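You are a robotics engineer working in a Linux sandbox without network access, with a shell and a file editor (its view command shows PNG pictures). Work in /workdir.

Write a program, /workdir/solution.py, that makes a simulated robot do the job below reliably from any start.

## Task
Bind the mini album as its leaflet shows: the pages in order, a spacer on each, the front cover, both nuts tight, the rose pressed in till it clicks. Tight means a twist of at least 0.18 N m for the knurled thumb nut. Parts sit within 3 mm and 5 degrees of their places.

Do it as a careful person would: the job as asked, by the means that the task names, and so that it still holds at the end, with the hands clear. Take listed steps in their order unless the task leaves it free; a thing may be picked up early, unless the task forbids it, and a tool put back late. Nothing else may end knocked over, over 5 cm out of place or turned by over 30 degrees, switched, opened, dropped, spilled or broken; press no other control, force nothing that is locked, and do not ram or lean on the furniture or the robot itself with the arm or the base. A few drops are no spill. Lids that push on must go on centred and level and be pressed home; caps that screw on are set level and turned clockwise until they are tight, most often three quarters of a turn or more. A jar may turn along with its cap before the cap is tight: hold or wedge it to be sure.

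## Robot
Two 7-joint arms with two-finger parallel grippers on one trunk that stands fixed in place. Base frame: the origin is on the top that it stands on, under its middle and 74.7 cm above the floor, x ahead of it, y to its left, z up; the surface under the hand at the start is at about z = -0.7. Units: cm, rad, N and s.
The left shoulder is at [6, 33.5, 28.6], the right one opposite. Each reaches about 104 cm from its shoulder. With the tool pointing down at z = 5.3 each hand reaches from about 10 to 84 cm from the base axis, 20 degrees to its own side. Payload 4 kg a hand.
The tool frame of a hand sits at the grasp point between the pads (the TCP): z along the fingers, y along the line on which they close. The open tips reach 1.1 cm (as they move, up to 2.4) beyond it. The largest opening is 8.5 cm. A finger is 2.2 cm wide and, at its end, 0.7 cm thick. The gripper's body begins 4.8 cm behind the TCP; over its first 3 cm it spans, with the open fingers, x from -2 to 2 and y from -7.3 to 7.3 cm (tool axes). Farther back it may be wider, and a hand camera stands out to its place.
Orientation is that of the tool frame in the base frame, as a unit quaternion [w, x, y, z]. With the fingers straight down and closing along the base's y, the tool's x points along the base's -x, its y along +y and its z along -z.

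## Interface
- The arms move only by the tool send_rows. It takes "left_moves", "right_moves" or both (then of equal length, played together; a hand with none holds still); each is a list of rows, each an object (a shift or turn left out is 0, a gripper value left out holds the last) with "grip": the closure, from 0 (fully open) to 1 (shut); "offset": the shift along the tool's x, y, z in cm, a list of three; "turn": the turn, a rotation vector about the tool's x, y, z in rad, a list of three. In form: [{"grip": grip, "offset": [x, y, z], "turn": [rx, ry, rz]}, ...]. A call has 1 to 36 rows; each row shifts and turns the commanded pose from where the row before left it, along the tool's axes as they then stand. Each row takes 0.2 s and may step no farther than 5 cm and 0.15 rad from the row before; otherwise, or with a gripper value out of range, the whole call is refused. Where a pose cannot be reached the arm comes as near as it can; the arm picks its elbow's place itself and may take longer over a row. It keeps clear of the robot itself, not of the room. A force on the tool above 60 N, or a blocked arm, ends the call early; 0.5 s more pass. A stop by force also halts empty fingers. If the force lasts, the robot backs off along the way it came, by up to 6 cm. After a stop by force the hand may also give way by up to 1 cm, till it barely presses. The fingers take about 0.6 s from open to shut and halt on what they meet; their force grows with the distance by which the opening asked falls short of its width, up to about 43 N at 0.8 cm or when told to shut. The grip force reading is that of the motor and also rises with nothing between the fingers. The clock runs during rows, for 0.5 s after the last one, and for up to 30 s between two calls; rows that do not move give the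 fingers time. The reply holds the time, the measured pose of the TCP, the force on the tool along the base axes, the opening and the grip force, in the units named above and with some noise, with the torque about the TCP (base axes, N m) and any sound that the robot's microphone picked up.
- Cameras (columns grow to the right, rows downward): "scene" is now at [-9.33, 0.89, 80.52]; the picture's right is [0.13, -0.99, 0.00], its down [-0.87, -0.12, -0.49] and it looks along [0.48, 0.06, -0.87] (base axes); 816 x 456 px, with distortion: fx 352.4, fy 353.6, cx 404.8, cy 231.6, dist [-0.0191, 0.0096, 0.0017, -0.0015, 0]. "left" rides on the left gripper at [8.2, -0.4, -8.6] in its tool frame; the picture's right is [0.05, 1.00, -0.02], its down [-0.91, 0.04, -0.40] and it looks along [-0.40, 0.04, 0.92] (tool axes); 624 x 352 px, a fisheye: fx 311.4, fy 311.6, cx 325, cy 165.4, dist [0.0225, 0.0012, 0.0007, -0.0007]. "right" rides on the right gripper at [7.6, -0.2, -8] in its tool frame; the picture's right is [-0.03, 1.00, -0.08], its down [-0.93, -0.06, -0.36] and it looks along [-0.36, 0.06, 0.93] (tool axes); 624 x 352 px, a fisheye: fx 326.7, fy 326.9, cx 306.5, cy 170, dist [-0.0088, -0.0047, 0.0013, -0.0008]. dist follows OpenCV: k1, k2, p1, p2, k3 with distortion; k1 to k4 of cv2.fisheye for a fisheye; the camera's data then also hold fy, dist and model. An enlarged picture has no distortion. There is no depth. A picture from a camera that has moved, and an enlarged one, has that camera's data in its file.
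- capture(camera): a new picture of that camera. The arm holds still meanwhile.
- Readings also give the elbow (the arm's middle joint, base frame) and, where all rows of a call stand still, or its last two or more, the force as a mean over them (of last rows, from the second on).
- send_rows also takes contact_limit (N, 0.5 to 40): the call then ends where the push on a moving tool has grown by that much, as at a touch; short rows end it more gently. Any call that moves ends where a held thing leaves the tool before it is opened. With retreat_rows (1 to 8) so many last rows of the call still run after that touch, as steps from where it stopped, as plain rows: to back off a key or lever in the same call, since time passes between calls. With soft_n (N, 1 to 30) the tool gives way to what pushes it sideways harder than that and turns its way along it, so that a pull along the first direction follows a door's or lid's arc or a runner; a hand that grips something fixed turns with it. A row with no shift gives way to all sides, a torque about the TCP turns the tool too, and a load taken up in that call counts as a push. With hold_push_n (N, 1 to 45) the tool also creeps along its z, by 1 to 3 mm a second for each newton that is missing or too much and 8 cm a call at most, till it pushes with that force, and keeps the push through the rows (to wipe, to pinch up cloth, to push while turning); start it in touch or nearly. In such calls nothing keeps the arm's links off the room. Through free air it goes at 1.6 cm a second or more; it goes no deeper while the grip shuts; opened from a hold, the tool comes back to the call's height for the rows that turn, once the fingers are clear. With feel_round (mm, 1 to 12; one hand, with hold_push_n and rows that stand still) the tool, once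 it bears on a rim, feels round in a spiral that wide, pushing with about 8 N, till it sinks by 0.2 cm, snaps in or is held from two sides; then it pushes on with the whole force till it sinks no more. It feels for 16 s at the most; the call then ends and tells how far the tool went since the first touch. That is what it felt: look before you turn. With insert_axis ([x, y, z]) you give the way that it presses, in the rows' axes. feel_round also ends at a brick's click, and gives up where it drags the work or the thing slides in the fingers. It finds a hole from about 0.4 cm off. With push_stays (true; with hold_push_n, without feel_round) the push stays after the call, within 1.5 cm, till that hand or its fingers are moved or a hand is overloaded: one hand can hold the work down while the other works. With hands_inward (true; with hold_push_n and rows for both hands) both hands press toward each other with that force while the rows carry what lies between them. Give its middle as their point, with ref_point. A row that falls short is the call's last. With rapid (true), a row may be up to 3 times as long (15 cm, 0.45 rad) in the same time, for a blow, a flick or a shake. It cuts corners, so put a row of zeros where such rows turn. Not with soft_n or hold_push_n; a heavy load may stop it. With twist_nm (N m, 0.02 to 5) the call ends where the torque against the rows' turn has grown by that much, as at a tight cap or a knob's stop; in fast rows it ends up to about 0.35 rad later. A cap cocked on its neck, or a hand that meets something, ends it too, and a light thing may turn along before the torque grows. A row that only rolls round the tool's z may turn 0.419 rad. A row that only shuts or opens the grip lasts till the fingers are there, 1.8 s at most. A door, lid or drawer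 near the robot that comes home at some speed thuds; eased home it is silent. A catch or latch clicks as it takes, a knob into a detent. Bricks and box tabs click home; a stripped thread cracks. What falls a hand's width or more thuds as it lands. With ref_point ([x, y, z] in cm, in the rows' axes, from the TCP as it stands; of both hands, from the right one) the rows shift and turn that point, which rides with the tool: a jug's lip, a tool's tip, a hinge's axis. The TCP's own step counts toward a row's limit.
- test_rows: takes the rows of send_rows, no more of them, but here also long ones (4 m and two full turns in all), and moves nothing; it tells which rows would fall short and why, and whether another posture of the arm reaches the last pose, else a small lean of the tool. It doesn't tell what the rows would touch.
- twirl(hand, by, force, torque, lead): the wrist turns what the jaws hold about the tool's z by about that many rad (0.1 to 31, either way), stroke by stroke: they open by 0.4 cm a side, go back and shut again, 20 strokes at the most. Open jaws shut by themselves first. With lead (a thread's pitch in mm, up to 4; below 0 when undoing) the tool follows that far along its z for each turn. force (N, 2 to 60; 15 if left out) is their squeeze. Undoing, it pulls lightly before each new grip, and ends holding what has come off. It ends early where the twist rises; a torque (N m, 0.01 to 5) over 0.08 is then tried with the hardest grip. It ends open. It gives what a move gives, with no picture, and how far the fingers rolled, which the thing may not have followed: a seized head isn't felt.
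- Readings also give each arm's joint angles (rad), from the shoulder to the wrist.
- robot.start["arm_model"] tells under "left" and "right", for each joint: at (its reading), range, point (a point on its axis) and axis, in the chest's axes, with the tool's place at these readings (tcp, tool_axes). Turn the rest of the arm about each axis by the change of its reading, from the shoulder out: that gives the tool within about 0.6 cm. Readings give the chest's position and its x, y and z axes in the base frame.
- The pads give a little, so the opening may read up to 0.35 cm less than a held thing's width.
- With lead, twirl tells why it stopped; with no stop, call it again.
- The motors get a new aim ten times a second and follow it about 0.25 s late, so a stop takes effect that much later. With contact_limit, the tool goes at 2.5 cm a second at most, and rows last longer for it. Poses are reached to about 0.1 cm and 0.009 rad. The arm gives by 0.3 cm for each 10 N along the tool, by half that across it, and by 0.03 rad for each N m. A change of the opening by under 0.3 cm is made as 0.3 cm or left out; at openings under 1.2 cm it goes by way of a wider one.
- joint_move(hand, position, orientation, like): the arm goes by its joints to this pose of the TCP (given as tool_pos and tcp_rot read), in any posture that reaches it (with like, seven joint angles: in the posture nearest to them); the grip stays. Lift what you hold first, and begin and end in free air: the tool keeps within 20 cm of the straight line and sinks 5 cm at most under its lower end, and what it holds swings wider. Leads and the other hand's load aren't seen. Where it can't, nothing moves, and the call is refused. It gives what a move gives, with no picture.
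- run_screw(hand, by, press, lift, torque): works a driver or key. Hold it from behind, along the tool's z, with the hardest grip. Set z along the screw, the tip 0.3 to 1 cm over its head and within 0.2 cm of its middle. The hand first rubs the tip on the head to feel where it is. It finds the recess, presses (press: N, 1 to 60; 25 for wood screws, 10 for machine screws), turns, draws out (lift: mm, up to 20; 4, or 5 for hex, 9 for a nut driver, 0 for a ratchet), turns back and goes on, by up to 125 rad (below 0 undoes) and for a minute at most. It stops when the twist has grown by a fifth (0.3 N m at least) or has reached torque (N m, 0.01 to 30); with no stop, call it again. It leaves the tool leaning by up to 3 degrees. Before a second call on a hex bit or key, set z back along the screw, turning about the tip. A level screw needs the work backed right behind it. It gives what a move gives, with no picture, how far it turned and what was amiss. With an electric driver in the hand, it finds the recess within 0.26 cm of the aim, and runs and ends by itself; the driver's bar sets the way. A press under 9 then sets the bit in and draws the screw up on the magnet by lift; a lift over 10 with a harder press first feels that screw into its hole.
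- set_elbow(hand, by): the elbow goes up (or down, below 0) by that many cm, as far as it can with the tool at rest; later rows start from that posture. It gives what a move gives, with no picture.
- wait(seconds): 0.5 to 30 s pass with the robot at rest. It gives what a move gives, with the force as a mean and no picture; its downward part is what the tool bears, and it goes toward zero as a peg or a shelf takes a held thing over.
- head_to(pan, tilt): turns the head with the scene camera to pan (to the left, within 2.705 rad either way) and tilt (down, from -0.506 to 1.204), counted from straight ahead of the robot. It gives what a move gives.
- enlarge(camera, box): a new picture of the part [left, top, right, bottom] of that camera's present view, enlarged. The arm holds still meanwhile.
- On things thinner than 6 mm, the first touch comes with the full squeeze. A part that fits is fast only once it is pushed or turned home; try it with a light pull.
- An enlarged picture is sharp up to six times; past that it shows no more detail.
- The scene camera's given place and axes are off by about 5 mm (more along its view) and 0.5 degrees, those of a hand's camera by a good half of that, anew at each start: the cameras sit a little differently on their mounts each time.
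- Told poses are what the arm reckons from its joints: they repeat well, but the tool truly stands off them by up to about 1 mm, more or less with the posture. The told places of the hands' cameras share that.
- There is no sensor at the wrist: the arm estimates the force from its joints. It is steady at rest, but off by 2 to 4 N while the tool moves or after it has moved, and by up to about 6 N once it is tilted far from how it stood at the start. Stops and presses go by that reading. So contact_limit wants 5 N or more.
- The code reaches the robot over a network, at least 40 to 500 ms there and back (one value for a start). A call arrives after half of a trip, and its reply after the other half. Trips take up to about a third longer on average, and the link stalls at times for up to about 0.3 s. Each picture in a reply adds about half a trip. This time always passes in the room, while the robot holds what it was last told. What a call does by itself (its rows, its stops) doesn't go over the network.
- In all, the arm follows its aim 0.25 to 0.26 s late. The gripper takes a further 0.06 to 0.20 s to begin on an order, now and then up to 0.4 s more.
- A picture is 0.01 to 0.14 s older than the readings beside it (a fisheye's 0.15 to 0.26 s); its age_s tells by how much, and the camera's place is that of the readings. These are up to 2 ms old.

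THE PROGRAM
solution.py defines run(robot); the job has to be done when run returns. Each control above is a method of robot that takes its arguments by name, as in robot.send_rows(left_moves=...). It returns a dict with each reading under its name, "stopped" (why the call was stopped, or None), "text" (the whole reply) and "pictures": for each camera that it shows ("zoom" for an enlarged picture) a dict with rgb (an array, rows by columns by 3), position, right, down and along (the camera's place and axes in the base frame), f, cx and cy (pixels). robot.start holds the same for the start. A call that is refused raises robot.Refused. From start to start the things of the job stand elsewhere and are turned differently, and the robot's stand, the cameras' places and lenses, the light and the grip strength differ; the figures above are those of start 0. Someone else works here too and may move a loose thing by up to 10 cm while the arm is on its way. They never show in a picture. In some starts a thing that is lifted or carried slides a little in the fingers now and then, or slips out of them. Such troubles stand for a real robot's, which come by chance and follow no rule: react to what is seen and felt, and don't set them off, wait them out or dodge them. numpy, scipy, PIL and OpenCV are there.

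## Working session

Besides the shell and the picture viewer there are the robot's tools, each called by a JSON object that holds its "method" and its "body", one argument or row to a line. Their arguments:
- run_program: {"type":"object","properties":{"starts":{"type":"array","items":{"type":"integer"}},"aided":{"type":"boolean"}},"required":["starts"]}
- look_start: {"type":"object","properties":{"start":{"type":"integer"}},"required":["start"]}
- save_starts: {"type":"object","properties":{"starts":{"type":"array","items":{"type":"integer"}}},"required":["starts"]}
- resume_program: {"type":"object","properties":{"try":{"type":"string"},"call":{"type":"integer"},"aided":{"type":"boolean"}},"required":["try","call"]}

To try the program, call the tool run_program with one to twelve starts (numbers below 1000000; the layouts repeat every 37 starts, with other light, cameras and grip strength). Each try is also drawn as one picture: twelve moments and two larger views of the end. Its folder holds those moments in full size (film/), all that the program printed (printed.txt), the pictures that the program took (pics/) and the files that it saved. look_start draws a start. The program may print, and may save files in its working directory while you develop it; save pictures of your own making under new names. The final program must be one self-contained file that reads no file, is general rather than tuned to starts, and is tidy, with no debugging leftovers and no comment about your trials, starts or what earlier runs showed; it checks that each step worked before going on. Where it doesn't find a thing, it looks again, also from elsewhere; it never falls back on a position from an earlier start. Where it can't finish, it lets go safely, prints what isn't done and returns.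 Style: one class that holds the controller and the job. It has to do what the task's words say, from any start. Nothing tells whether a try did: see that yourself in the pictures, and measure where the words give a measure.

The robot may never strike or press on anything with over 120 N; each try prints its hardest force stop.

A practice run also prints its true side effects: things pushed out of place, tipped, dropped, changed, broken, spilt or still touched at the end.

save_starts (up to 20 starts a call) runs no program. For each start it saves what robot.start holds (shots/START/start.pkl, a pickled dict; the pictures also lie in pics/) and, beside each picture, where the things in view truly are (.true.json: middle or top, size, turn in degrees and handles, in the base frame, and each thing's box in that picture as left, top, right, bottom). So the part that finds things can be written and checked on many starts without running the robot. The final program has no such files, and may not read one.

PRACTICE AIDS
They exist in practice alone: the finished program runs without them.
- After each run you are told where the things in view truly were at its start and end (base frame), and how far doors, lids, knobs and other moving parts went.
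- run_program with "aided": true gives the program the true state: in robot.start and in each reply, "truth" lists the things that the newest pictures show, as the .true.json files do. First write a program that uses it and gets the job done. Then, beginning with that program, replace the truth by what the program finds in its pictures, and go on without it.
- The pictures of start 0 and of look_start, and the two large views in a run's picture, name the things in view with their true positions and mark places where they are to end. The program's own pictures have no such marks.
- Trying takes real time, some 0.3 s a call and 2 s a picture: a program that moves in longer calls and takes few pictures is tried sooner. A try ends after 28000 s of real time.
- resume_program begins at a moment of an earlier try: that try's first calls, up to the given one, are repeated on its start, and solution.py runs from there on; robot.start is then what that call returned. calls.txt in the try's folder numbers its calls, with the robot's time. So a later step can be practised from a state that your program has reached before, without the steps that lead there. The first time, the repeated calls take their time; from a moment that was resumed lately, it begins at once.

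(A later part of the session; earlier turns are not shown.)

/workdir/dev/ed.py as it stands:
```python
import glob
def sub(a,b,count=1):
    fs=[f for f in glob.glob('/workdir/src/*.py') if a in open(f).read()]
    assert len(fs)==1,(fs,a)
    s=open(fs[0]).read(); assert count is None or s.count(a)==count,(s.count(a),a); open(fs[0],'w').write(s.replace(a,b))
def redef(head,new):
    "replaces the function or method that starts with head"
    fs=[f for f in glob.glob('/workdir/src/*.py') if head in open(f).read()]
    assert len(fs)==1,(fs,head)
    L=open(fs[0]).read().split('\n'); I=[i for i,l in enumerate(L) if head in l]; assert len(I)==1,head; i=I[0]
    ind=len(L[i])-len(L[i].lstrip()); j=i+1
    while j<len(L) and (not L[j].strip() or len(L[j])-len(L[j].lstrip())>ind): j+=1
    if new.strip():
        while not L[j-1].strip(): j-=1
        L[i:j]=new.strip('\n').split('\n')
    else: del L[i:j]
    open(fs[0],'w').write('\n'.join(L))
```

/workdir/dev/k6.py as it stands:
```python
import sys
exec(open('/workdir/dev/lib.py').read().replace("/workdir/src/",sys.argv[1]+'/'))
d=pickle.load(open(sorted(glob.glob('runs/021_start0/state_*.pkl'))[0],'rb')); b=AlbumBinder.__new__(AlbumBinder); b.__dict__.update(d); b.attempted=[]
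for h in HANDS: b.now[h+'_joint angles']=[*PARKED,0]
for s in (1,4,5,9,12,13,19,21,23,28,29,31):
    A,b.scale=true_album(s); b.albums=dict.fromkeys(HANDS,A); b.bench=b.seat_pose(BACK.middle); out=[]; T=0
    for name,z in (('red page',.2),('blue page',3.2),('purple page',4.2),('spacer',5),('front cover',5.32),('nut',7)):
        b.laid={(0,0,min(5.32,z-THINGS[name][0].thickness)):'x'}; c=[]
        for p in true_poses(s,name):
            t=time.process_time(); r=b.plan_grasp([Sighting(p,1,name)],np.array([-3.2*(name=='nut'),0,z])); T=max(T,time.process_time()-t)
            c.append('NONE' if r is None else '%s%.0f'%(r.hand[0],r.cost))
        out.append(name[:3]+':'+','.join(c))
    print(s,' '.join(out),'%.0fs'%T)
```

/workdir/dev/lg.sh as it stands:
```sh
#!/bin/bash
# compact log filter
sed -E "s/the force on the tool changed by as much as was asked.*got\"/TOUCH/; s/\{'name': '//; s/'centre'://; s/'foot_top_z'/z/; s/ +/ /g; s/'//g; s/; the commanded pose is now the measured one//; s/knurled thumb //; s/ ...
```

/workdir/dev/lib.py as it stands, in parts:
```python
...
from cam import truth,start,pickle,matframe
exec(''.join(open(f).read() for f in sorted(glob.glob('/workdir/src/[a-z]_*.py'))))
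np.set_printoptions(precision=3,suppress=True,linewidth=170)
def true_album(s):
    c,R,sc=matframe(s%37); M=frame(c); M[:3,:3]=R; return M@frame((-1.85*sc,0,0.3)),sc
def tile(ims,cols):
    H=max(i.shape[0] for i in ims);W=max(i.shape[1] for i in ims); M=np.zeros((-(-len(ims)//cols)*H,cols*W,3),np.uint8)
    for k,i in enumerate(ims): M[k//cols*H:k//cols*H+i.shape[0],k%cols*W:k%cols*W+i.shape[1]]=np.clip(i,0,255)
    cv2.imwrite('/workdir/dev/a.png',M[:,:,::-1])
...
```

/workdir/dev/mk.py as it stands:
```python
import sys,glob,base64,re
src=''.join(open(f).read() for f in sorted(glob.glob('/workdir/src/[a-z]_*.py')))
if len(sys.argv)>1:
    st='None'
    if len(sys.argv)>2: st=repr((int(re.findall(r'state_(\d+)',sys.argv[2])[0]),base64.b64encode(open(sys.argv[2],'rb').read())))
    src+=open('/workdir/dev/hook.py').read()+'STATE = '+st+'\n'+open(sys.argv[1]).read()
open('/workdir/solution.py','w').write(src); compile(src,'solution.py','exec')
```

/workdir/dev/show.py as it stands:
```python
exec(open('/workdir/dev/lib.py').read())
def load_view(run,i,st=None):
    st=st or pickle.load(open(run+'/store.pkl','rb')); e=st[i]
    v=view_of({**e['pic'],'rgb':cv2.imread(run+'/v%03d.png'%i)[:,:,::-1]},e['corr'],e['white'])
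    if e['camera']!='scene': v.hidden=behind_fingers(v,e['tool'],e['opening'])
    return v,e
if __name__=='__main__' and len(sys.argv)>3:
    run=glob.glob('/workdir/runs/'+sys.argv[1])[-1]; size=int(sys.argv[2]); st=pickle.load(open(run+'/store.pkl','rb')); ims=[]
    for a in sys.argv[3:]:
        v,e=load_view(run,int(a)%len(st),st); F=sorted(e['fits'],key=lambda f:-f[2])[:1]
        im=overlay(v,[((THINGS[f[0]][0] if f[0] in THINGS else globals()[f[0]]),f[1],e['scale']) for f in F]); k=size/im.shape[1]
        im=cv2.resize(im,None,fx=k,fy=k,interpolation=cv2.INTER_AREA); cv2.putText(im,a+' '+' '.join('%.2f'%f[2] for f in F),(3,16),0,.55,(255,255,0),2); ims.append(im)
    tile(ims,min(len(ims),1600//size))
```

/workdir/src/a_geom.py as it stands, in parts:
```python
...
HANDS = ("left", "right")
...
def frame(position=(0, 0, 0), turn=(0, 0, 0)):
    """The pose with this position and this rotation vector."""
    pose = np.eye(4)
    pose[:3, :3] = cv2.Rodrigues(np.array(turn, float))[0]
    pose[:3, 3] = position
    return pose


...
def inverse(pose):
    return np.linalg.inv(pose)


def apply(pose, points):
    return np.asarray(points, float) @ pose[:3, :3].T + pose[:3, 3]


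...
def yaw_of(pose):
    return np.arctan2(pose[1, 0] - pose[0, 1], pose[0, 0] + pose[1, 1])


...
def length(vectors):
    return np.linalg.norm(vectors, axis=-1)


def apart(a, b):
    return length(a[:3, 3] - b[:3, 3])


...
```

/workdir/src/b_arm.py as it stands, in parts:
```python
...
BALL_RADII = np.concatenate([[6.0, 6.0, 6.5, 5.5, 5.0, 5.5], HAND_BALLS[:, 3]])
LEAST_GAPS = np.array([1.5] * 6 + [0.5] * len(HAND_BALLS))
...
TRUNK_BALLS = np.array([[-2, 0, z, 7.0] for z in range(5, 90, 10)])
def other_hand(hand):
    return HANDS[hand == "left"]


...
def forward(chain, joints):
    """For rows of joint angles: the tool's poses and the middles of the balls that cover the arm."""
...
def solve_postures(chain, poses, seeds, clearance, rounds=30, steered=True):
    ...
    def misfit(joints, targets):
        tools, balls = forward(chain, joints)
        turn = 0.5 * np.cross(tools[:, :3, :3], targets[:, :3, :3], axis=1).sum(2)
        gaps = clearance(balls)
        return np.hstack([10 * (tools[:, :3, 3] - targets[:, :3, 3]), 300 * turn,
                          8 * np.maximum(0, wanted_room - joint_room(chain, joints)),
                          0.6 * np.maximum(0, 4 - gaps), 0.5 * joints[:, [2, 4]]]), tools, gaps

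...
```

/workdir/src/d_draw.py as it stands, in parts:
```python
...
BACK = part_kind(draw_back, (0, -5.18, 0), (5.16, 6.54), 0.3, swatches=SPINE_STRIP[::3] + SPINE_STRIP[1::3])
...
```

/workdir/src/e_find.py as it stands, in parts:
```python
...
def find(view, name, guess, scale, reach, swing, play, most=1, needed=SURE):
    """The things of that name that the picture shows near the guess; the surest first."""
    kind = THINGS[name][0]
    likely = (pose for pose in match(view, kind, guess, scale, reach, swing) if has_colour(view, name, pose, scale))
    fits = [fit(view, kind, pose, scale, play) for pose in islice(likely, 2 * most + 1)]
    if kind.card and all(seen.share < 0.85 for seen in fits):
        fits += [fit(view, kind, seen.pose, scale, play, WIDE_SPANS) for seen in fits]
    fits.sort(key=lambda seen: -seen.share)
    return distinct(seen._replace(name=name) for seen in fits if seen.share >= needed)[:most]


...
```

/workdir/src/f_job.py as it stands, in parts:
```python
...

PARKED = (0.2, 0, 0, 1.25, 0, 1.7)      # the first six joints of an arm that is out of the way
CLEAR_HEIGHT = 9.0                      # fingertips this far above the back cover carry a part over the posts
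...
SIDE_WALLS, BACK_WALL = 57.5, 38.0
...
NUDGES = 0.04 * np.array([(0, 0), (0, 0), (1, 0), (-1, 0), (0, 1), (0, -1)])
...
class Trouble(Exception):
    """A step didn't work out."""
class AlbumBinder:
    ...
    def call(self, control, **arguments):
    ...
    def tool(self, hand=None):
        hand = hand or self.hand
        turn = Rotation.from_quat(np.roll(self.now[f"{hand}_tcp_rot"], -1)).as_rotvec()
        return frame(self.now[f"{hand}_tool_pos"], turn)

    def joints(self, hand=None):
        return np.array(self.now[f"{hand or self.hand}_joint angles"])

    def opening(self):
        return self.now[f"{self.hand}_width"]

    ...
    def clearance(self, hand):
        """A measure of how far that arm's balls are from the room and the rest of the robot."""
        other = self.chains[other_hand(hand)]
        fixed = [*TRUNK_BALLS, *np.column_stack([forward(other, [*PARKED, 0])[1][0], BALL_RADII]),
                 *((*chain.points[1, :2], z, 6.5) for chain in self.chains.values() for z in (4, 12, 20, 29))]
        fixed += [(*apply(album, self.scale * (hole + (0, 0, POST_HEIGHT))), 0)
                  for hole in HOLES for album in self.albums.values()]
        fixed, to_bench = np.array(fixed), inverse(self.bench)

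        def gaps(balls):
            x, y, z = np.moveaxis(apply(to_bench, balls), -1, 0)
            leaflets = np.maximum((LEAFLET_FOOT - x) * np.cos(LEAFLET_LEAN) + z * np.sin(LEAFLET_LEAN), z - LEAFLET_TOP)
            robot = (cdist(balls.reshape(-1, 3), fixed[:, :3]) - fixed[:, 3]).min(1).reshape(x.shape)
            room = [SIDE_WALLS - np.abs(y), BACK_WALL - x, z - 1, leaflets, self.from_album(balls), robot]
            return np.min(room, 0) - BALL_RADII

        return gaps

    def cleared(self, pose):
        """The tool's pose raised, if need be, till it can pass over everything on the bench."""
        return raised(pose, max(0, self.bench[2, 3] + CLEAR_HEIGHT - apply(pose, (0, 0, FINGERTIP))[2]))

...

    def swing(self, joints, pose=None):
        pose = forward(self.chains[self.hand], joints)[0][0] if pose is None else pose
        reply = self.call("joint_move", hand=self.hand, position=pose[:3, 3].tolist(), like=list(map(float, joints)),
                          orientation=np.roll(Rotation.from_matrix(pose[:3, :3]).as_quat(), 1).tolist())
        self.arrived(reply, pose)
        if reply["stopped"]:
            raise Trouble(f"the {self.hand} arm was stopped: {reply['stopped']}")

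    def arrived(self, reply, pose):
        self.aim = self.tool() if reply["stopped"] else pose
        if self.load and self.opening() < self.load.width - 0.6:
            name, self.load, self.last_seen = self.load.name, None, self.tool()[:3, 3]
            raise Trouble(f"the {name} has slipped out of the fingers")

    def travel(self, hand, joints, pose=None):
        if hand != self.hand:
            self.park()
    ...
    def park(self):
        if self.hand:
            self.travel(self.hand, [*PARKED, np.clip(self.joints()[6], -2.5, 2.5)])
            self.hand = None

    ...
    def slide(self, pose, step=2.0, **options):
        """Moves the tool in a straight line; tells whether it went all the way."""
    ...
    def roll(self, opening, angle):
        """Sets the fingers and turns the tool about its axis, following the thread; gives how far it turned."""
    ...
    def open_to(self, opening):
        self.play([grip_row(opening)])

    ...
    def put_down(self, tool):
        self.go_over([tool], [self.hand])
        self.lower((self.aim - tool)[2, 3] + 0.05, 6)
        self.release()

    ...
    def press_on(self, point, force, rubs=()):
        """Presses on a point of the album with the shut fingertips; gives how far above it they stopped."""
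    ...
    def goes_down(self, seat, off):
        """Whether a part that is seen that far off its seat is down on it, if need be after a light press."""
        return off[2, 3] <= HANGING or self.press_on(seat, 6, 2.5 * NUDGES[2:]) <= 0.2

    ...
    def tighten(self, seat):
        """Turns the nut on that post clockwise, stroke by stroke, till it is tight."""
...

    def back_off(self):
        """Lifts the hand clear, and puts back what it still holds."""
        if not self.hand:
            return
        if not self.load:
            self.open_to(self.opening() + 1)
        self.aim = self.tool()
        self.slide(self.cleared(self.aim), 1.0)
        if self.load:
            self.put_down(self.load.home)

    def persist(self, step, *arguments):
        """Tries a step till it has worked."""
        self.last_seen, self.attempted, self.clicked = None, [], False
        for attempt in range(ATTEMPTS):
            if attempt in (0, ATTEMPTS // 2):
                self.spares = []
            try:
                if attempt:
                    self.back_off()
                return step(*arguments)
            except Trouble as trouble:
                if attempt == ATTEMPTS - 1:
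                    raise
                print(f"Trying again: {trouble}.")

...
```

```bash
cd /workdir && python3 -c "
import cv2,glob
f=sorted(glob.glob('runs/025_start120/film/*'))
print(f[-3:])
im=cv2.imread('runs/025_start120/film.png'); print(im.shape); k=1300/im.shape[1]
cv2.imwrite('dev/a.png',cv2.resize(im,None,fx=k,fy=k,interpolation=cv2.INTER_AREA))"; grep -B3 -A1 "no free way" runs/025_start123/log.txt | bash dev/lg.sh 150; grep -B5 -A1 "met something" runs/025_start121/log.txt | bash dev/lg.sh 170
```

```text
['runs/025_start120/film/09_692s.png', 'runs/025_start120/film/10_811s.png', 'runs/025_start120/film/11_947s.png']
(1000, 1280, 3)
 617 957.5 inspect nut [0.01 0.05 -0.07] [-0.003 0.002 0. ] [(album, [28.5, 15.5, 6.5], -85.0, [6.0, 7.1], 0), (knurl, [31.2, 21.0, 6.8], -58.0, [6.3,
 617 957.5 ==== checkpoint 17 pressing in the rose 09:20:30 cpu 49
 620 962.3 plan 1 right cost 4.2 side 3.14 lean 0.00 shift -0.0 turn 0.00 [11.43 2.77 0.96] [0.001 -0. 0. ]
 620 962.3 TROUBLE in fetch the right arm has no free way
 624 967.6 plan 1 left cost 5.1 side 1.57 lean 0.00 shift -0.0 turn 0.00 [11.39 2.79 1.02] [0.001 -0. -0. ]
 235 368.7 look_at v63 spacer [1.0, 0.55, 0.54] [1.23 -0.06 0.03] [-0.003 -0.004 -0.007] | album: [-3.5 -40.43 0.5 ] [0.001 0.003 -0.049] 
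 239 373.5 look_at v64 spacer [1.0] [0.01 -0. 0.01] [0.001 -0. 0. ] | album: [-3.5 -40.43 0.52] [0.003 0.002 -0.049]
 241 377.1 send_rows ["stopped in row 7 (left hand): TOUCH] [-1.4, 1.6, -0.3]
 242 378.7 send_rows ["stopped in row 3 (left hand): TOUCH] [-2.5, 1.9, 0.2]
 242 378.7 lower 1.20 short 0.30 [-2.5, 1.9, 0.2] err [0. 0. 0.]
 242 378.7 TROUBLE in pick_up the fingers met something above the spacer
 246 385.6 FORCED search v65 [(spacer, 0.76)] [([-3.6, -35.2, 0.0], 0)]
```

View /workdir/dev/a.png

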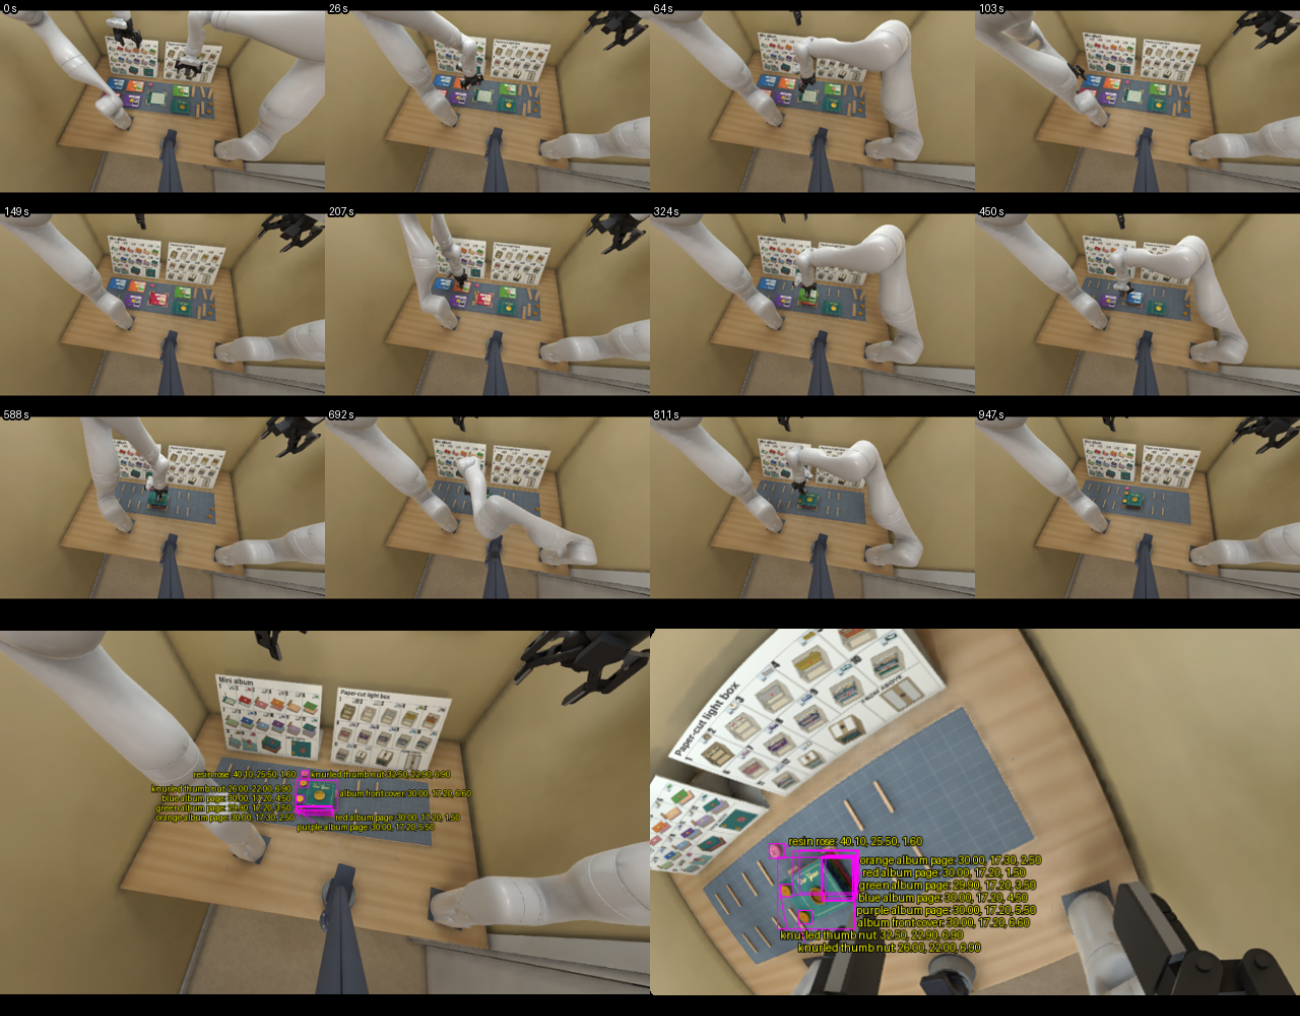

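```bash
cd /workdir && cat > /tmp/e.py <<'E'
exec(open('/workdir/dev/ed.py').read())
sub('''                          0.6 * np.maximum(0, 4 - gaps), 0.5 * joints[:, [2, 4]]]), tools, gaps''',
'''                          0.6 * np.maximum(0, 4 - gaps) + 2 * np.maximum(0, LEAST_GAPS + 1 - gaps),
                          0.5 * joints[:, [2, 4]]]), tools, gaps''')
sub("    fits.sort(key=lambda seen: -seen.share)\n","    fits.sort(key=lambda seen: 0.15 * apart(seen.pose, guess) * (np.max(reach) <= 1) - seen.share)\n")
sub('"""The things of that name that the picture shows near the guess; the surest first."""','"""The things of that name that the picture shows near the guess; the surest first. A close guess has a say."""')
sub("self.press_on(seat, 6, 2.5 * NUDGES[2:])","self.press_on(seat, 6, 7 * NUDGES[2:])")
redef('def swing(self','''
    def swing(self, joints, pose=None):
        """Moves the arm by its joints. Where that is refused, the hand goes a little way straight for the next try."""
        pose = forward(self.chains[self.hand], joints)[0][0] if pose is None else pose
        quaternion = np.roll(Rotation.from_matrix(pose[:3, :3]).as_quat(), 1)
        try:
            reply = self.call("joint_move", hand=self.hand, position=pose[:3, 3].tolist(),
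                              orientation=quaternion.tolist(), like=list(map(float, joints)))
        except Trouble:
            self.aim = self.tool()
            self.slide(frame((pose - self.aim)[:3, 3] / max(1, apart(pose, self.aim) / 5)) @ self.aim)
            raise
        self.arrived(reply, pose)
        if reply["stopped"]:
            raise Trouble(f"the {self.hand} arm was stopped: {reply['stopped']}")
''')
redef('def back_off(self','''
    def back_off(self):
        """Lifts the hand clear, puts back what it still holds, and parks the arm."""
        if not self.hand:
            return
        if not self.load:
            self.open_to(self.opening() + 1)
        self.aim = self.tool()
        self.slide(self.cleared(self.aim), 1.0)
        if self.load:
            self.put_down(self.load.home)
        self.park()
''')
sub('''                self.back_off()
                return self.park()
''','''                return self.back_off()
''')
sub('''        fixed = [*TRUNK_BALLS, *np.column_stack([forward(other, [*PARKED, 0])[1][0], BALL_RADII]),
''','''        (parked_tool,), (parked_balls,) = forward(self.chains[other_hand(hand)], [*PARKED, 0])
        fixed = [*TRUNK_BALLS, *np.column_stack([parked_balls, BALL_RADII]), (*parked_tool[:3, 3], 7),
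''')
sub("        other = self.chains[other_hand(hand)]\n","")
E
python3 /tmp/e.py; cat > dev/up.py <<'E'
def experiment(b):
    for b.hand in HANDS: b.swing([*PARKED,0])
    for i,(p,t) in enumerate(((0,-0.5),(0.8,-0.4),(-0.8,-0.4))):
        b.call('head_to',pan=p,tilt=t); cv2.imwrite('up%d.png'%i,b.call('capture',camera='scene')['pictures']['scene']['rgb'][:,:,::-1])
E
python3 dev/mk.py dev/up.py; cat > /tmp/v.py <<'E'
exec(open('/workdir/dev/show.py').read().split("if __name__")[0])
run='/workdir/runs/025_start113'; st=pickle.load(open(run+'/store.pkl','rb'))
v0,e0=load_view(run,148,st); hold=inverse(e0['tool'])@max(e0['fits'],key=lambda f:f[2])[1]
v,e=load_view(run,150,st); g=e['tool']@hold
for s in find(v,'rose',g,e['scale'],1,0.4,(0.3,0.02,0.01,0.001),1,0.5): print(s.share,(inverse(g)@s.pose)[:3,3])
E
python3 /tmp/v.py
```

```text
0.7464788732394366 [ 0.002  0.014 -0.001]
```

{"method": "run_program", "body": {
  "starts": [9,1],
  "aided": true
}}

```text
start 9: the program ran to its end; ended at 26 s after 8 calls; force stops 0; side effects: none; picture: runs/026_start9/film.png
truly, at the start (base frame, cm): red album page middle [20.1, 50.4, 1.9], turned -81.0 degrees; spine spacer middle [43.4, -8.8, 1.1], turned 94.0 degrees; orange album page middle [35.5, 36.7, 1.9], turned -81.0 degrees; spine spacer middle [45.1, -16.0, 1.1], turned -70.0 degrees; green album page middle [41.2, 0.4, 1.9], turned -81.0 degrees; spine spacer middle [45.3, -21.8, 1.1], turned 82.0 degrees; blue album page middle [33.1, 52.5, 1.9], turned -81.0 degrees; spine spacer middle [28.0, -14.5, 1.1], turned -86.0 degrees; purple album page middle [22.5, 34.6, 1.9], turned -81.0 degrees; spine spacer middle [31.5, -17.6, 1.1], turned 97.0 degrees; album front cover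 middle [28.2, -1.6, 2.0], turned -81.0 degrees; knurled thumb nut middle [36.1, -23.0, 1.2], turned 19.0 degrees; knurled thumb nut middle [29.6, -22.0, 1.2], turned -65.0 degrees; resin rose middle [40.1, 25.5, 1.6], turned -81.0 degrees; album leaflet middle [54.7, 43.8, 12.3], turned -81.0 degrees; light box leaflet middle [61.6, -0.6, 12.3], turned -81.0 degrees
truly, at the end (base frame, cm): red album page middle [20.1, 50.4, 1.9], turned -81.0 degrees; spine spacer middle [43.4, -8.8, 1.1], turned 94.0 degrees; orange album page middle [35.5, 36.7, 1.9], turned -81.0 degrees; spine spacer middle [45.1, -16.0, 1.1], turned -70.0 degrees; green album page middle [41.2, 0.4, 1.9], turned -81.0 degrees; spine spacer middle [45.3, -21.8, 1.1], turned 82.0 degrees; blue album page middle [33.1, 52.5, 1.9], turned -81.0 degrees; spine spacer middle [28.0, -14.5, 1.1], turned -86.0 degrees; purple album page middle [22.5, 34.6, 1.9], turned -81.0 degrees; spine spacer middle [31.5, -17.6, 1.1], turned 97.0 degrees; album front cover middle [28.2, -1.6, 2.0], turned -81.0 degrees; knurled thumb nut middle [36.1, -23.0, 1.2], turned 19.0 degrees; knurled thumb nut middle [29.6, -22.0, 1.2], turned -65.0 degrees; resin rose middle [40.1, 25.5, 1.6], turned -81.0 degrees

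start 1: the program ran to its end; ended at 20 s after 8 calls; force stops 0; side effects: none; picture: runs/026_start1/film.png
truly, at the start (base frame, cm): red album page middle [32.3, 15.4, 1.3], turned -102.0 degrees; spine spacer middle [31.9, -50.7, 0.4], turned 100.0 degrees; orange album page middle [42.0, -3.2, 1.2], turned -102.0 degrees; spine spacer middle [30.8, -55.8, 0.4], turned 78.0 degrees; green album page middle [34.3, -39.5, 1.3], turned -102.0 degrees; spine spacer middle [31.3, -59.9, 0.4], turned 81.0 degrees; blue album page middle [45.3, 12.6, 1.3], turned -102.0 degrees; spine spacer middle [19.5, -49.1, 0.4], turned 70.0 degrees; purple album page middle [28.9, -0.4, 1.3], turned -102.0 degrees; spine spacer middle [15.7, -53.0, 0.4], turned 70.0 degrees; album front cover middle [21.3, -36.7, 1.3], turned -102.0 degrees; knurled thumb nut middle [21.5, -57.9, 0.6], turned -34.0 degrees; knurled thumb nut middle [13.5, -56.6, 0.6], turned -37.0 degrees; resin rose middle [42.3, -15.4, 0.9], turned -102.0 degrees; album leaflet middle [61.8, -2.9, 13.1], turned -101.0 degrees; album work board middle [31.6, -20.0, 0.0], turned -102.0 degrees
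truly, at the end (base frame, cm): red album page middle [32.3, 15.4, 1.3], turned -102.0 degrees; spine spacer middle [31.9, -50.7, 0.4], turned 100.0 degrees; orange album page middle [42.0, -3.2, 1.2], turned -102.0 degrees; spine spacer middle [30.8, -55.8, 0.4], turned 78.0 degrees; green album page middle [34.3, -39.5, 1.3], turned -102.0 degrees; spine spacer middle [31.3, -59.9, 0.4], turned 81.0 degrees; blue album page middle [45.3, 12.6, 1.3], turned -102.0 degrees; spine spacer middle [19.5, -49.1, 0.4], turned 70.0 degrees; purple album page middle [28.9, -0.4, 1.3], turned -102.0 degrees; spine spacer middle [15.7, -53.0, 0.4], turned 70.0 degrees; album front cover middle [21.3, -36.7, 1.3], turned -102.0 degrees; knurled thumb nut middle [13.5, -56.6, 0.6], turned -37.0 degrees; resin rose middle [42.3, -15.4, 0.9], turned -102.0 degrees
```

```bash
cd /workdir && python3 -c "
exec(open('dev/lib.py').read())
tile([cv2.resize(cv2.imread('runs/026_start%d/up%d.png'%(s,i))[:,:,::-1],None,fx=.4,fy=.4,interpolation=cv2.INTER_AREA) for s in (9,1) for i in (1,0,2)],3)"
```

```text
(no output)
```

View /workdir/dev/a.png

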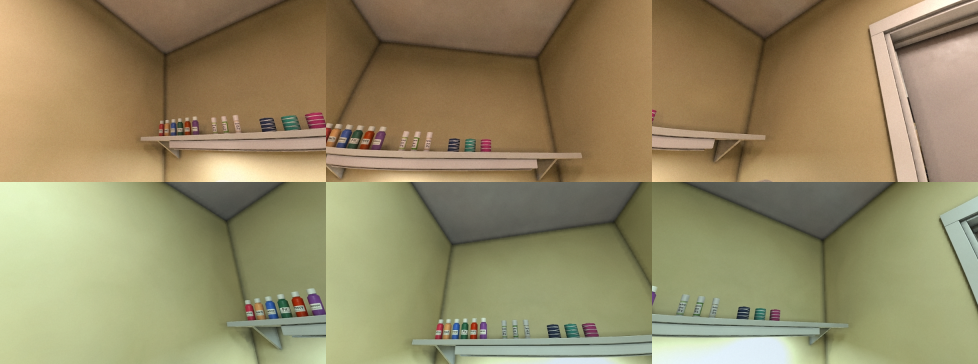

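```bash
cd /workdir && ls runs/026_start9/pics | head -20; python3 -c "
exec(open('dev/lib.py').read())
ims=[]
for s,i,x0 in ((9,0,400),(1,0,150)):
    im=cv2.imread('runs/026_start%d/up%d.png'%(s,i))[336:456,x0:x0+300,::-1]; ims.append(cv2.resize(im,None,fx=3,fy=3))
tile(ims,1)"
```

```text
000_left.json
000_left.png
000_right.json
000_right.png
000_scene.json
000_scene.png
006_scene.json
006_scene.png
008_scene.json
008_scene.png
010_scene.json
010_scene.png
```

View /workdir/dev/a.png

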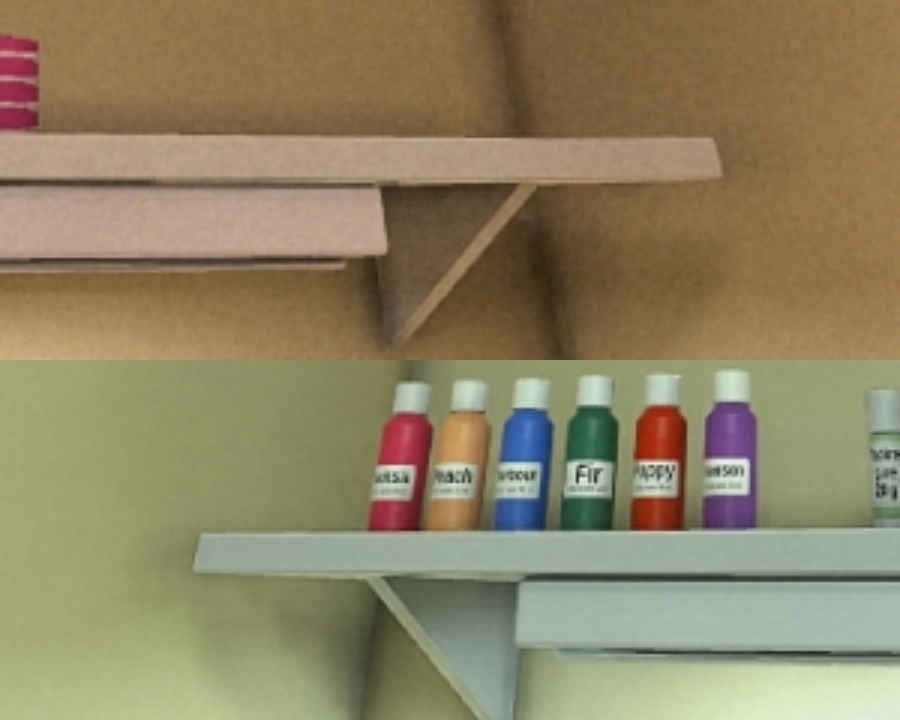

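```bash
cd /workdir && cat > /tmp/s.py <<'E'
exec(open('dev/lib.py').read()); import json
def ray(s,n,px):
    j=json.load(open('runs/026_start%d/pics/%03d_scene.json'%(s,n))); A,sc=true_album(s); B=inverse(A@frame(sc*BACK.middle))
    K=np.array([[j['f'],0,j['cx']],[0,j['fy'],j['cy']],[0,0,1]]); u=cv2.undistortPoints(np.array([[px]],float),K,np.array(j['dist'])).ravel()
    d=u[0]*np.array(j['right'])+u[1]*np.array(j['down'])+j['along']; return apply(B,j['position']),B[:3,:3]@d
def at(r,x): return r[0]+r[1]*(x-r[0][0])/r[1][0]
a=ray(9,6,(400+722/3,336+177/3)); b=ray(1,6,((621-326)/.4,(340-182)/.4)); c=ray(1,6,(150+193/3,336+212/3))
for x in (10,14,18,22,26): print(x,at(a,x),at(b,x),at(c,x))
print('bracket foot',at(ray(9,6,(400+398/3,336+345/3)),39),'top',[at(ray(9,6,(400+528/3,336+185/3)),x) for x in (18,22,26)])
print('lamp',[at(ray(9,6,(400+386/3,336+254/3)),x) for x in (20,26)])
d=pickle.load(open('runs/025_start120/state_614.pkl','rb')); ch=d['chains']
for P_ in ((0.2,0,0,1.25,0,1.7),(0.2,-0.25,0,1.2,0,1.9),(0.2,-0.3,0,1.2,0,1.9),(0.2,-0.3,0,1.25,0,1.8)):
    m=[]
    for s in range(37):
        A,sc=true_album(s); B=inverse(A@frame(sc*BACK.middle))
        for h in HANDS:
            T,b=forward(ch[h],[[*P_,q] for q in np.linspace(-2.5,2.5,9)]); x,y,z=np.moveaxis(apply(B,b),-1,0)
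            m.append(((SIDE_WALLS-abs(y)-BALL_RADII).min(),(x+BALL_RADII)[z+BALL_RADII>72].max()))
    print(P_,T[0,:3,3],b[0,5],np.min(m,0)[0].round(1),np.max(m,0)[1].round(1))
E
python3 /tmp/s.py
```

```text
10 [ 10.    -47.413  93.907] [ 10.    -13.083  95.946] [10.    57.185 95.294]
14 [ 14.    -50.673  93.963] [ 14.    -15.36   96.103] [14.    60.311 95.401]
18 [ 18.    -53.933  94.02 ] [ 18.    -17.637  96.261] [18.    63.437 95.509]
22 [ 22.    -57.193  94.077] [ 22.    -19.914  96.419] [22.    66.563 95.617]
26 [ 26.    -60.454  94.133] [ 26.    -22.191  96.577] [26.    69.689 95.724]
bracket foot [ 39.    -42.42   84.036] top [array([ 18.   , -41.694,  93.72 ]), array([ 22.   , -44.126,  93.756]), array([ 26.   , -46.559,  93.793])]
lamp [array([ 20.   , -33.715,  90.402]), array([ 26.   , -36.462,  90.13 ])]
(0.2, 0, 0, 1.25, 0, 1.7) [ 40.989 -25.773  50.191] [ 35.216 -26.963  80.575] -5.5 16.3
(0.2, -0.25, 0, 1.2, 0, 1.9) [ 29.552 -28.091  57.993] [ 20.836 -29.878  87.636] -5.4 11.4
(0.2, -0.3, 0, 1.2, 0, 1.9) [ 28.082 -28.389  59.158] [ 17.924 -30.468  88.319] -5.4 11.0
(0.2, -0.3, 0, 1.25, 0, 1.8) [ 30.425 -27.914  58.458] [ 18.851 -30.28   87.065] -5.4 12.8
```

```bash
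cd /workdir && cat > /tmp/s.py <<'E'
exec(open('dev/lib.py').read()); import json
d=pickle.load(open('runs/025_start120/state_614.pkl','rb')); ch=d['chains']
for P_ in ((0.2,0,0,1.25,0,1.7),(0.2,-0.25,0,1.2,0,1.9),(0.25,-0.1,0,1.0,0,1.95)):
    print(P_,forward(ch['left'],[*P_,0])[0][0,:3,3],forward(ch['left'],[*P_,0])[1][0,5]); X=[]
    for s in range(37):
        A,sc=true_album(s); Bn=A@frame(sc*BACK.middle); B=inverse(Bn)
        for h in HANDS:
            T,b=forward(ch[h],[[*P_,q] for q in np.linspace(-2.5,2.5,9)]); x,y,z=np.moveaxis(apply(B,b),-1,0)
            g=(SIDE_WALLS-abs(y)-BALL_RADII).min(0); X.append((x+BALL_RADII)[z+BALL_RADII>84].max())
            if g.min()<2: print('  ',s,h,Bn[:2,3].round(1),round(np.degrees(yaw_of(Bn))),g[[0,2,5,8,10]].round(1))
    print('  x max',max(X))
E
python3 /tmp/s.py
```

```text
(0.2, 0, 0, 1.25, 0, 1.7) [40.993 25.776 50.188] [35.218 26.957 80.571]
   1 left [ 28.7 -24.9] -12 [-1.  -1.5 -0.  -3.8 -5.5]
   14 left [ 37.  -11.6] 11 [ 1.2  0.7 13.8 10.9  9.7]
   35 left [ 35.5 -11.7] 9 [ 2.3  1.8 13.7 10.7  9.4]
  x max 15.607196004005434
(0.2, -0.25, 0, 1.2, 0, 1.9) [29.558 28.094 57.992] [20.838 29.872 87.635]
   1 left [ 28.7 -24.9] -12 [-0.9 -1.4  0.1 -3.7 -5.4]
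   3 left [ 32.4 -10.4] 9 [ 2.1 -0.2 10.4  8.   6.9]
   14 left [ 37.  -11.6] 11 [-0.8 -3.3  8.1  5.8  4.8]
   27 left [ 31.4 -12. ] 5 [2.3 0.3 9.3 6.6 5.4]
   29 left [ 31.3 -10.4] 5 [ 3.9  1.9 10.9  8.2  7. ]
   35 left [ 35.5 -11.7] 9 [ 0.5 -1.8  8.6  6.2  5.1]
  x max 3.233508248864278
(0.25, -0.1, 0, 1.0, 0, 1.95) [34.382 25.622 60.344] [25.762 27.833 89.987]
   1 left [ 28.7 -24.9] -12 [-1.  -1.6  1.1 -2.6 -4.2]
   3 left [ 32.4 -10.4] 9 [ 3.1  1.8 13.2 11.  10. ]
   14 left [ 37.  -11.6] 11 [ 0.3 -1.1 11.1  9.   8.1]
   27 left [ 31.4 -12. ] 5 [ 3.1  1.9 11.8  9.3  8.2]
   35 left [ 35.5 -11.7] 9 [ 1.5  0.1 11.4  9.1  8.2]
  x max 7.778425586737451
```

```bash
cd /workdir && cat > /tmp/r.py <<'E'
exec(open('/workdir/dev/lib.py').read().replace('/workdir/src/','/workdir/dev/src_bak4/'))
d=pickle.load(open('runs/025_start120/state_592.pkl','rb')); b=AlbumBinder.__new__(AlbumBinder); b.__dict__.update(d)
G=[]
def sw(q,pose=None): G.append(np.round(q,3).tolist()); raise Trouble('x')
b.swing=sw
try: b.tighten(np.array([-3.234,0,6.43]))
except Trouble: pass
print(b.joints(),G)
for q in G:
    T,B=forward(b.chains['right'],np.linspace(b.joints(),q,5)); print(T[-1,:3,3],b.clearance('right')(B).min(1),b.clearance('right')(B).argmin(1),(length(B-b.tool('left')[:3,3])-BALL_RADII).min(1))
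open('dev/up.py','w').write('''
def experiment(b):
    Q0=%r; G=%r
    def sw(h,q):
        pose=forward(b.chains[h],q)[0][0]
        try: b.call("joint_move", hand=h, position=pose[:3, 3].tolist(), like=list(map(float, q)),orientation=np.roll(Rotation.from_matrix(pose[:3, :3]).as_quat(), 1).tolist()); return 'ok'
        except Trouble as t: return 'NO'
    for pk in ((0.2,0,0,1.25,0,1.7),(0.2,0,0,1.12,0,1.7),(0.2,0,0,1.12,0,1.5),(-0.3,0,0,1.25,0,1.7)):
        out=[sw('right',[0.747,0.336,-0.237,1.454,0.24,1.38,-0.598]),sw('left',[*pk,-1.435]),sw('right',[0.936,0.61,-0.254,1.329,0.301,1.267,-0.44])]
        for q in G: out.append(sw('right',Q0)+'>'+sw('right',q))
        sw('right',[0.936,0.61,-0.254,1.329,0.301,1.267,-0.44])
        print(pk,b.tool('left')[:3,3],out)
'''%(b.joints().tolist(),G))
E
python3 /tmp/r.py; python3 dev/mk.py dev/up.py
```

```text
[ 0.799  1.037 -0.85   1.045  0.731  1.333 -0.473] [[1.064, 0.901, -0.247, 0.901, 0.208, 1.43, 0.008], [1.064, 0.901, -0.247, 0.901, 0.208, 1.43, -0.385], [1.064, 0.901, -0.247, 0.901, 0.208, 1.43, -0.188], [1.064, 0.901, -0.247, 0.902, 0.208, 1.429, -0.116]]
[30.839 22.776 17.472] [4.968 4.879 4.322 3.402 2.338] [5 5 5 5 5] [5.804 5.635 5.213 4.71  4.448]
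[30.838 22.776 17.472] [4.968 4.879 4.322 3.402 2.338] [5 5 5 5 5] [5.804 5.635 5.213 4.71  4.448]
[30.838 22.776 17.472] [4.968 4.879 4.322 3.402 2.338] [5 5 5 5 5] [5.804 5.635 5.213 4.71  4.448]
[30.83  22.773 17.441] [4.968 4.886 4.337 3.423 2.361] [5 5 5 5 5] [5.804 5.642 5.227 4.727 4.462]
```

{"method": "run_program", "body": {
  "starts": [120],
  "aided": true
}}

```text
start 120: the program ran to its end; ended at 101 s after 48 calls; force stops 0; side effects: none; picture: runs/027_start120/film.png
truly, at the start (base frame, cm): red album page middle [20.1, 50.4, 1.9], turned -81.0 degrees; spine spacer middle [43.4, -8.8, 1.1], turned 94.0 degrees; orange album page middle [35.5, 36.7, 1.9], turned -81.0 degrees; spine spacer middle [45.1, -16.0, 1.1], turned -70.0 degrees; green album page middle [41.2, 0.4, 1.9], turned -81.0 degrees; spine spacer middle [45.3, -21.8, 1.1], turned 82.0 degrees; blue album page middle [33.1, 52.5, 1.9], turned -81.0 degrees; spine spacer middle [28.0, -14.5, 1.1], turned -86.0 degrees; purple album page middle [22.5, 34.6, 1.9], turned -81.0 degrees; spine spacer middle [31.5, -17.6, 1.1], turned 97.0 degrees; album front cover middle [28.2, -1.6, 2.0], turned -81.0 degrees; knurled thumb nut middle [36.1, -23.0, 1.2], turned 19.0 degrees; knurled thumb nut middle [29.6, -22.0, 1.2], turned -65.0 degrees; resin rose middle [40.1, 25.5, 1.6], turned -81.0 degrees; light box leaflet middle [61.6, -0.6, 12.3], turned -81.0 degrees; album leaflet middle [54.7, 43.8, 12.3], turned -81.0 degrees
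truly, at the end (base frame, cm): red album page middle [20.1, 50.4, 1.9], turned -81.0 degrees; spine spacer middle [43.4, -8.8, 1.1], turned 94.0 degrees; orange album page middle [35.5, 36.7, 1.9], turned -81.0 degrees; spine spacer middle [45.1, -16.0, 1.1], turned -70.0 degrees; green album page middle [41.2, 0.4, 1.9], turned -81.0 degrees; spine spacer middle [45.3, -21.8, 1.1], turned 82.0 degrees; blue album page middle [33.1, 52.5, 1.9], turned -81.0 degrees; spine spacer middle [28.0, -14.5, 1.1], turned -86.0 degrees; purple album page middle [22.5, 34.6, 1.9], turned -81.0 degrees; spine spacer middle [31.5, -17.6, 1.1], turned 97.0 degrees; album front cover middle [28.2, -1.6, 2.0], turned -81.0 degrees; knurled thumb nut middle [36.1, -23.0, 1.2], turned 19.0 degrees; knurled thumb nut middle [29.6, -22.0, 1.2], turned -65.0 degrees; resin rose middle [40.1, 25.5, 1.6], turned -81.0 degrees; album back cover middle [30.0, 17.2, 4.1], turned -81.0 degrees; album work board middle [31.9, 17.5, 0.7], turned -81.0 degrees
(0.2, 0, 0, 1.25, 0, 1.7) [40.98 25.75 50.21] ['ok', 'ok', 'ok', 'ok>NO', 'ok>NO', 'ok>NO', 'ok>NO']
(0.2, 0, 0, 1.12, 0, 1.7) [43.32 25.28 54.97] ['ok', 'ok', 'ok', 'ok>ok', 'ok>ok', 'ok>ok', 'ok>ok']
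(0.2, 0, 0, 1.12, 0, 1.5) [48.86 24.15 57.51] ['ok', 'ok', 'ok', 'ok>ok', 'ok>ok', 'ok>ok', 'ok>ok']
(-0.3, 0, 0, 1.25, 0, 1.7) [40.18 43.42 50.14] ['ok', 'ok', 'ok', 'ok>ok', 'ok>ok', 'ok>ok', 'ok>ok']
```

```bash
cd /workdir && cat > /tmp/e.py <<'E'
exec(open('/workdir/dev/ed.py').read())
sub("PARKED = (0.2, 0, 0, 1.25, 0, 1.7)      # the first six joints of an arm that is out of the way","PARKED = (0.2, 0, 0, 1.12, 0, 1.55)     # the first six joints of an idle arm: over the other one, under the shelf")
E
python3 /tmp/e.py; python3 dev/k6.py /workdir/src; python3 dev/mk.py dev/full.py; awk 'length>120' src/*.py; python3 dev/odd.py '025_start11[2589]' '025_start12[123]' | grep -v "is_tight True\|^ #\|snap\|checkpoint end\|push (48" | cut -c1-140 | head -50
```

```text
1 red:l5 blu:l3 pur:r2 spa:r6,r7,r6,r13,r13 fro:l14 nut:r5,r4 1s
4 red:r8 blu:l4 pur:r2 spa:r6,r7,r7,l5,r13 fro:l6 nut:r4,r6 1s
5 red:l15 blu:l4 pur:r3 spa:l5,l5,r5,l3,l4 fro:r2 nut:l5,l14 2s
9 red:l15 blu:l4 pur:r3 spa:r4,l5,r5,l3,r3 fro:r2 nut:r3,r3 1s
12 red:l15 blu:l4 pur:r3 spa:r3,r5,r4,l3,r4 fro:r2 nut:r3,l4 1s
13 red:r23 blu:l4 pur:r3 spa:r4,l5,l5,l3,l4 fro:r2 nut:l4,l4 1s
19 red:l4 blu:l3 pur:r3 spa:r4,r4,r5,l3,l3 fro:r2 nut:l4,l16 2s
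21 red:r24 blu:l4 pur:r5 spa:l4,r5,r6,l3,l4 fro:r2 nut:r3,l4 1s
23 red:r4 blu:l4 pur:r2 spa:r6,r7,r7,r3,r4 fro:r2 nut:r4,r13 2s
28 red:r28 blu:l4 pur:r9 spa:r4,r4,r4,l4,l4 fro:r2 nut:l4,l4 1s
29 red:r4 blu:l4 pur:r2 spa:r4,r7,r6,r12,r8 fro:l5 nut:r4,r13 2s
31 red:l4 blu:l3 pur:r3 spa:l5,r6,r6,l3,l4 fro:r2 nut:r13,l17 2s
--- 025_start112
 182 278.6 lower 4.61 short 4.35 [-1.0, -1.3, 0.6] err [0. 0. 0.]
 189 285.1 look_at v49 spacer [0.88, 0.5, 0.11] [-0.01 0.03 -0.26] [-0.002 0. -0.001] | album: [-0. -0.09 6.37] [-0.001 0.002 -3.14 ]
 190 288.3 catch: threaded at try 2
 195 293.5 look_at v50 spacer [0.85] [0.04 -0.01 0.1 ] [0. -0. 0.001] | album: [0.04 -0.01 2.16] [0. -0. 0.001]
 297 441.4 plan NONE [(spacer, [25.79 -21.76 -2.46] [-0.282 0.293 -1.771]), (spacer, [24.9 -21.24 -0.8 ] [-0.107 0.068 -1.79 ])]
 309 477.7 FORCED ROOM 0.3 ball 10
 ( 7 spacer took 79 s)
 383 589.1 FORCED ROOM 0.3 ball 10
 466 713.6 FORCED ROOM 0.2 ball 10
 546 890.9 FORCED ROOM 0.3 ball 10
 ( 13 setting on the second nut took 76 s)
 677 1131.6 look_at v157 rose [0.57] [-0.21 -0. 0.21] [-0.002 -0.001 -0. ] | album: [-0.97 -6.66 7.33] [-0.002 -0.001 -0. ]
--- 025_start115
 126 186.2 look_at v33 spacer [0.86] [-0.02 0.03 0.02] [0.002 0.003 0.002] | album: [-0.02 0.03 1.07] [0.002 0.003 0.002]
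 303 421.2 FORCED ROOM 0.5 ball 10
 304 422.4 FORCED ROOM 0.5 ball 10
 324 446.5 look_at v82 spacer [0.85] [-0.02 -0.05 0.12] [0.001 -0. 0.004] | album: [-0.02 -0.05 4.32] [0.001 -0. 0.004]
 441 598.9 fit v111 POSTS 0.66 [0.01 0.04 0. ] [-0. 0. -0.]
 621 956.6 look_at v137 rose [0.58] [-0.17 0.02 0.25] [-0.001 0. -0. ] | album: [-0.95 -6.78 7.51] [-0.001 0. -0. ]
--- 025_start118
 67 109.2 plan 1 left cost 30.9 side 0.00 lean -0.30 shift 0.2 turn 0.00 [-5.01 36.03 0.62] [-0.001 0.001 0. ]
 84 131.9 fit v25 POSTS 0.64 [-0.01 0.02 0.03] [-0. 0. 0.001]
 91 138.4 look_at v27 red page [0.78, 0.58] [-0.18 0. 0.06] [0.003 -0.005 0.051] | album: [-0.15 -0. 6.35] [0.005 -0.008 0.05 ]
 99 148.4 catch: threaded at try 2
 136 193.0 look_at v38 spacer [0.84] [-0. -0.01 0.09] [-0.03 -0. 0.002] | album: [-0. -0.01 1.16] [-0.03 -0. 0.002]
 201 277.3 look_at v54 spacer [0.85] [0.03 0.05 0.09] [0.008 -0. 0.001] | album: [0.03 0.05 2.22] [0.008 -0. 0.001]
 252 343.8 look_at v67 spacer [0.97, 0.56] [0.02 -0.01 -0.26] [0.006 0.002 0.003] | album: [-2.98 -3.02 9.33] [0.006 0.002 0.004]
 267 359.0 look_at v71 spacer [0.86] [0.02 -0. 0.04] [0.004 0.005 -0.004] | album: [0.02 -0. 3.24] [0.004 0.005 -0.004]
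 414 549.7 send_rows [stopped in row 8 (left hand): the held thing left the tool] [1.7, -0.4, 1.0]
 414 549.7 TROUBLE in pick_up the front cover has slipped out of the fingers
 419 555.2 FORCED search v108 [(front cover, 0.82)] [([-4.4, -19.7, 1.0], 0)]
 474 630.8 lower 1.05 short 0.82 [1.8, -1.0, -1.7] err [0. 0. 0.]
 485 640.2 catch: threaded at try 2
--- 025_start119
 67 117.4 plan 1 right cost 23.3 side 1.57 lean 0.30 shift -0.0 turn 0.00 [-4.72 33.81 0.72] [-0.004 -0.001 -0.002]
 156 252.0 look_at v43 orange page [0.78, 0.78] [0.02 -0.01 0.01] [0.004 -0.004 -0.003] | album: [0.07 -0.05 5.93] [0.006 -0.002 -0.006]
 164 262.7 catch: threaded at try 2
 201 313.8 look_at v54 spacer [0.54] None | album: None
 205 321.7 look_at v55 spacer [0.81] [-0. -0.02 0.01] [0.015 0.003 0.002] | album: [-0. -0.02 2.02] [0.015 0.003 0.002]
 ( 12 tightening the first nut took 177 s)
 ( 15 trying the first nut again took 111 s)
 694 1219.9 look_at v143 rose [0.62] [-0.19 -0.02 0.28] [-0.001 0. -0. ] | album: [-0.94 -6.54 7.24] [-0.001 0. -0. ]
--- 025_start121
 67 120.3 plan 1 right cost 32.0 side 1.57 lean 0.45 shift -0.0 turn 0.00 [-4.67 33.93 0.58] [0.004 -0.003 0.001]
 131 218.8 look_at v36 spacer [0.86] [0.02 0.04 -0.01] [0.002 0.003 -0.004] | album: [0.02 0.04 1. ] [0.002 0.003 -0.004]
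 214 341.5 look_at v57 green page [0.84, 0.81] [-0.03 0.03 0.11] [0.011 0.009 -0.002] | album: [-0.06 -2.97 8.93] [0.011 0.007 0. ]
 242 378.7 lower 1.20 short 0.30 [-2.5, 1.9, 0.2] err [0. 0. 0.]
 242 378.7 TROUBLE in pick_up the fingers met something above the spacer
 246 385.6 FORCED search v65 [(spacer, 0.76)] [([-3.6, -35.2, 0.0], 0)]
```

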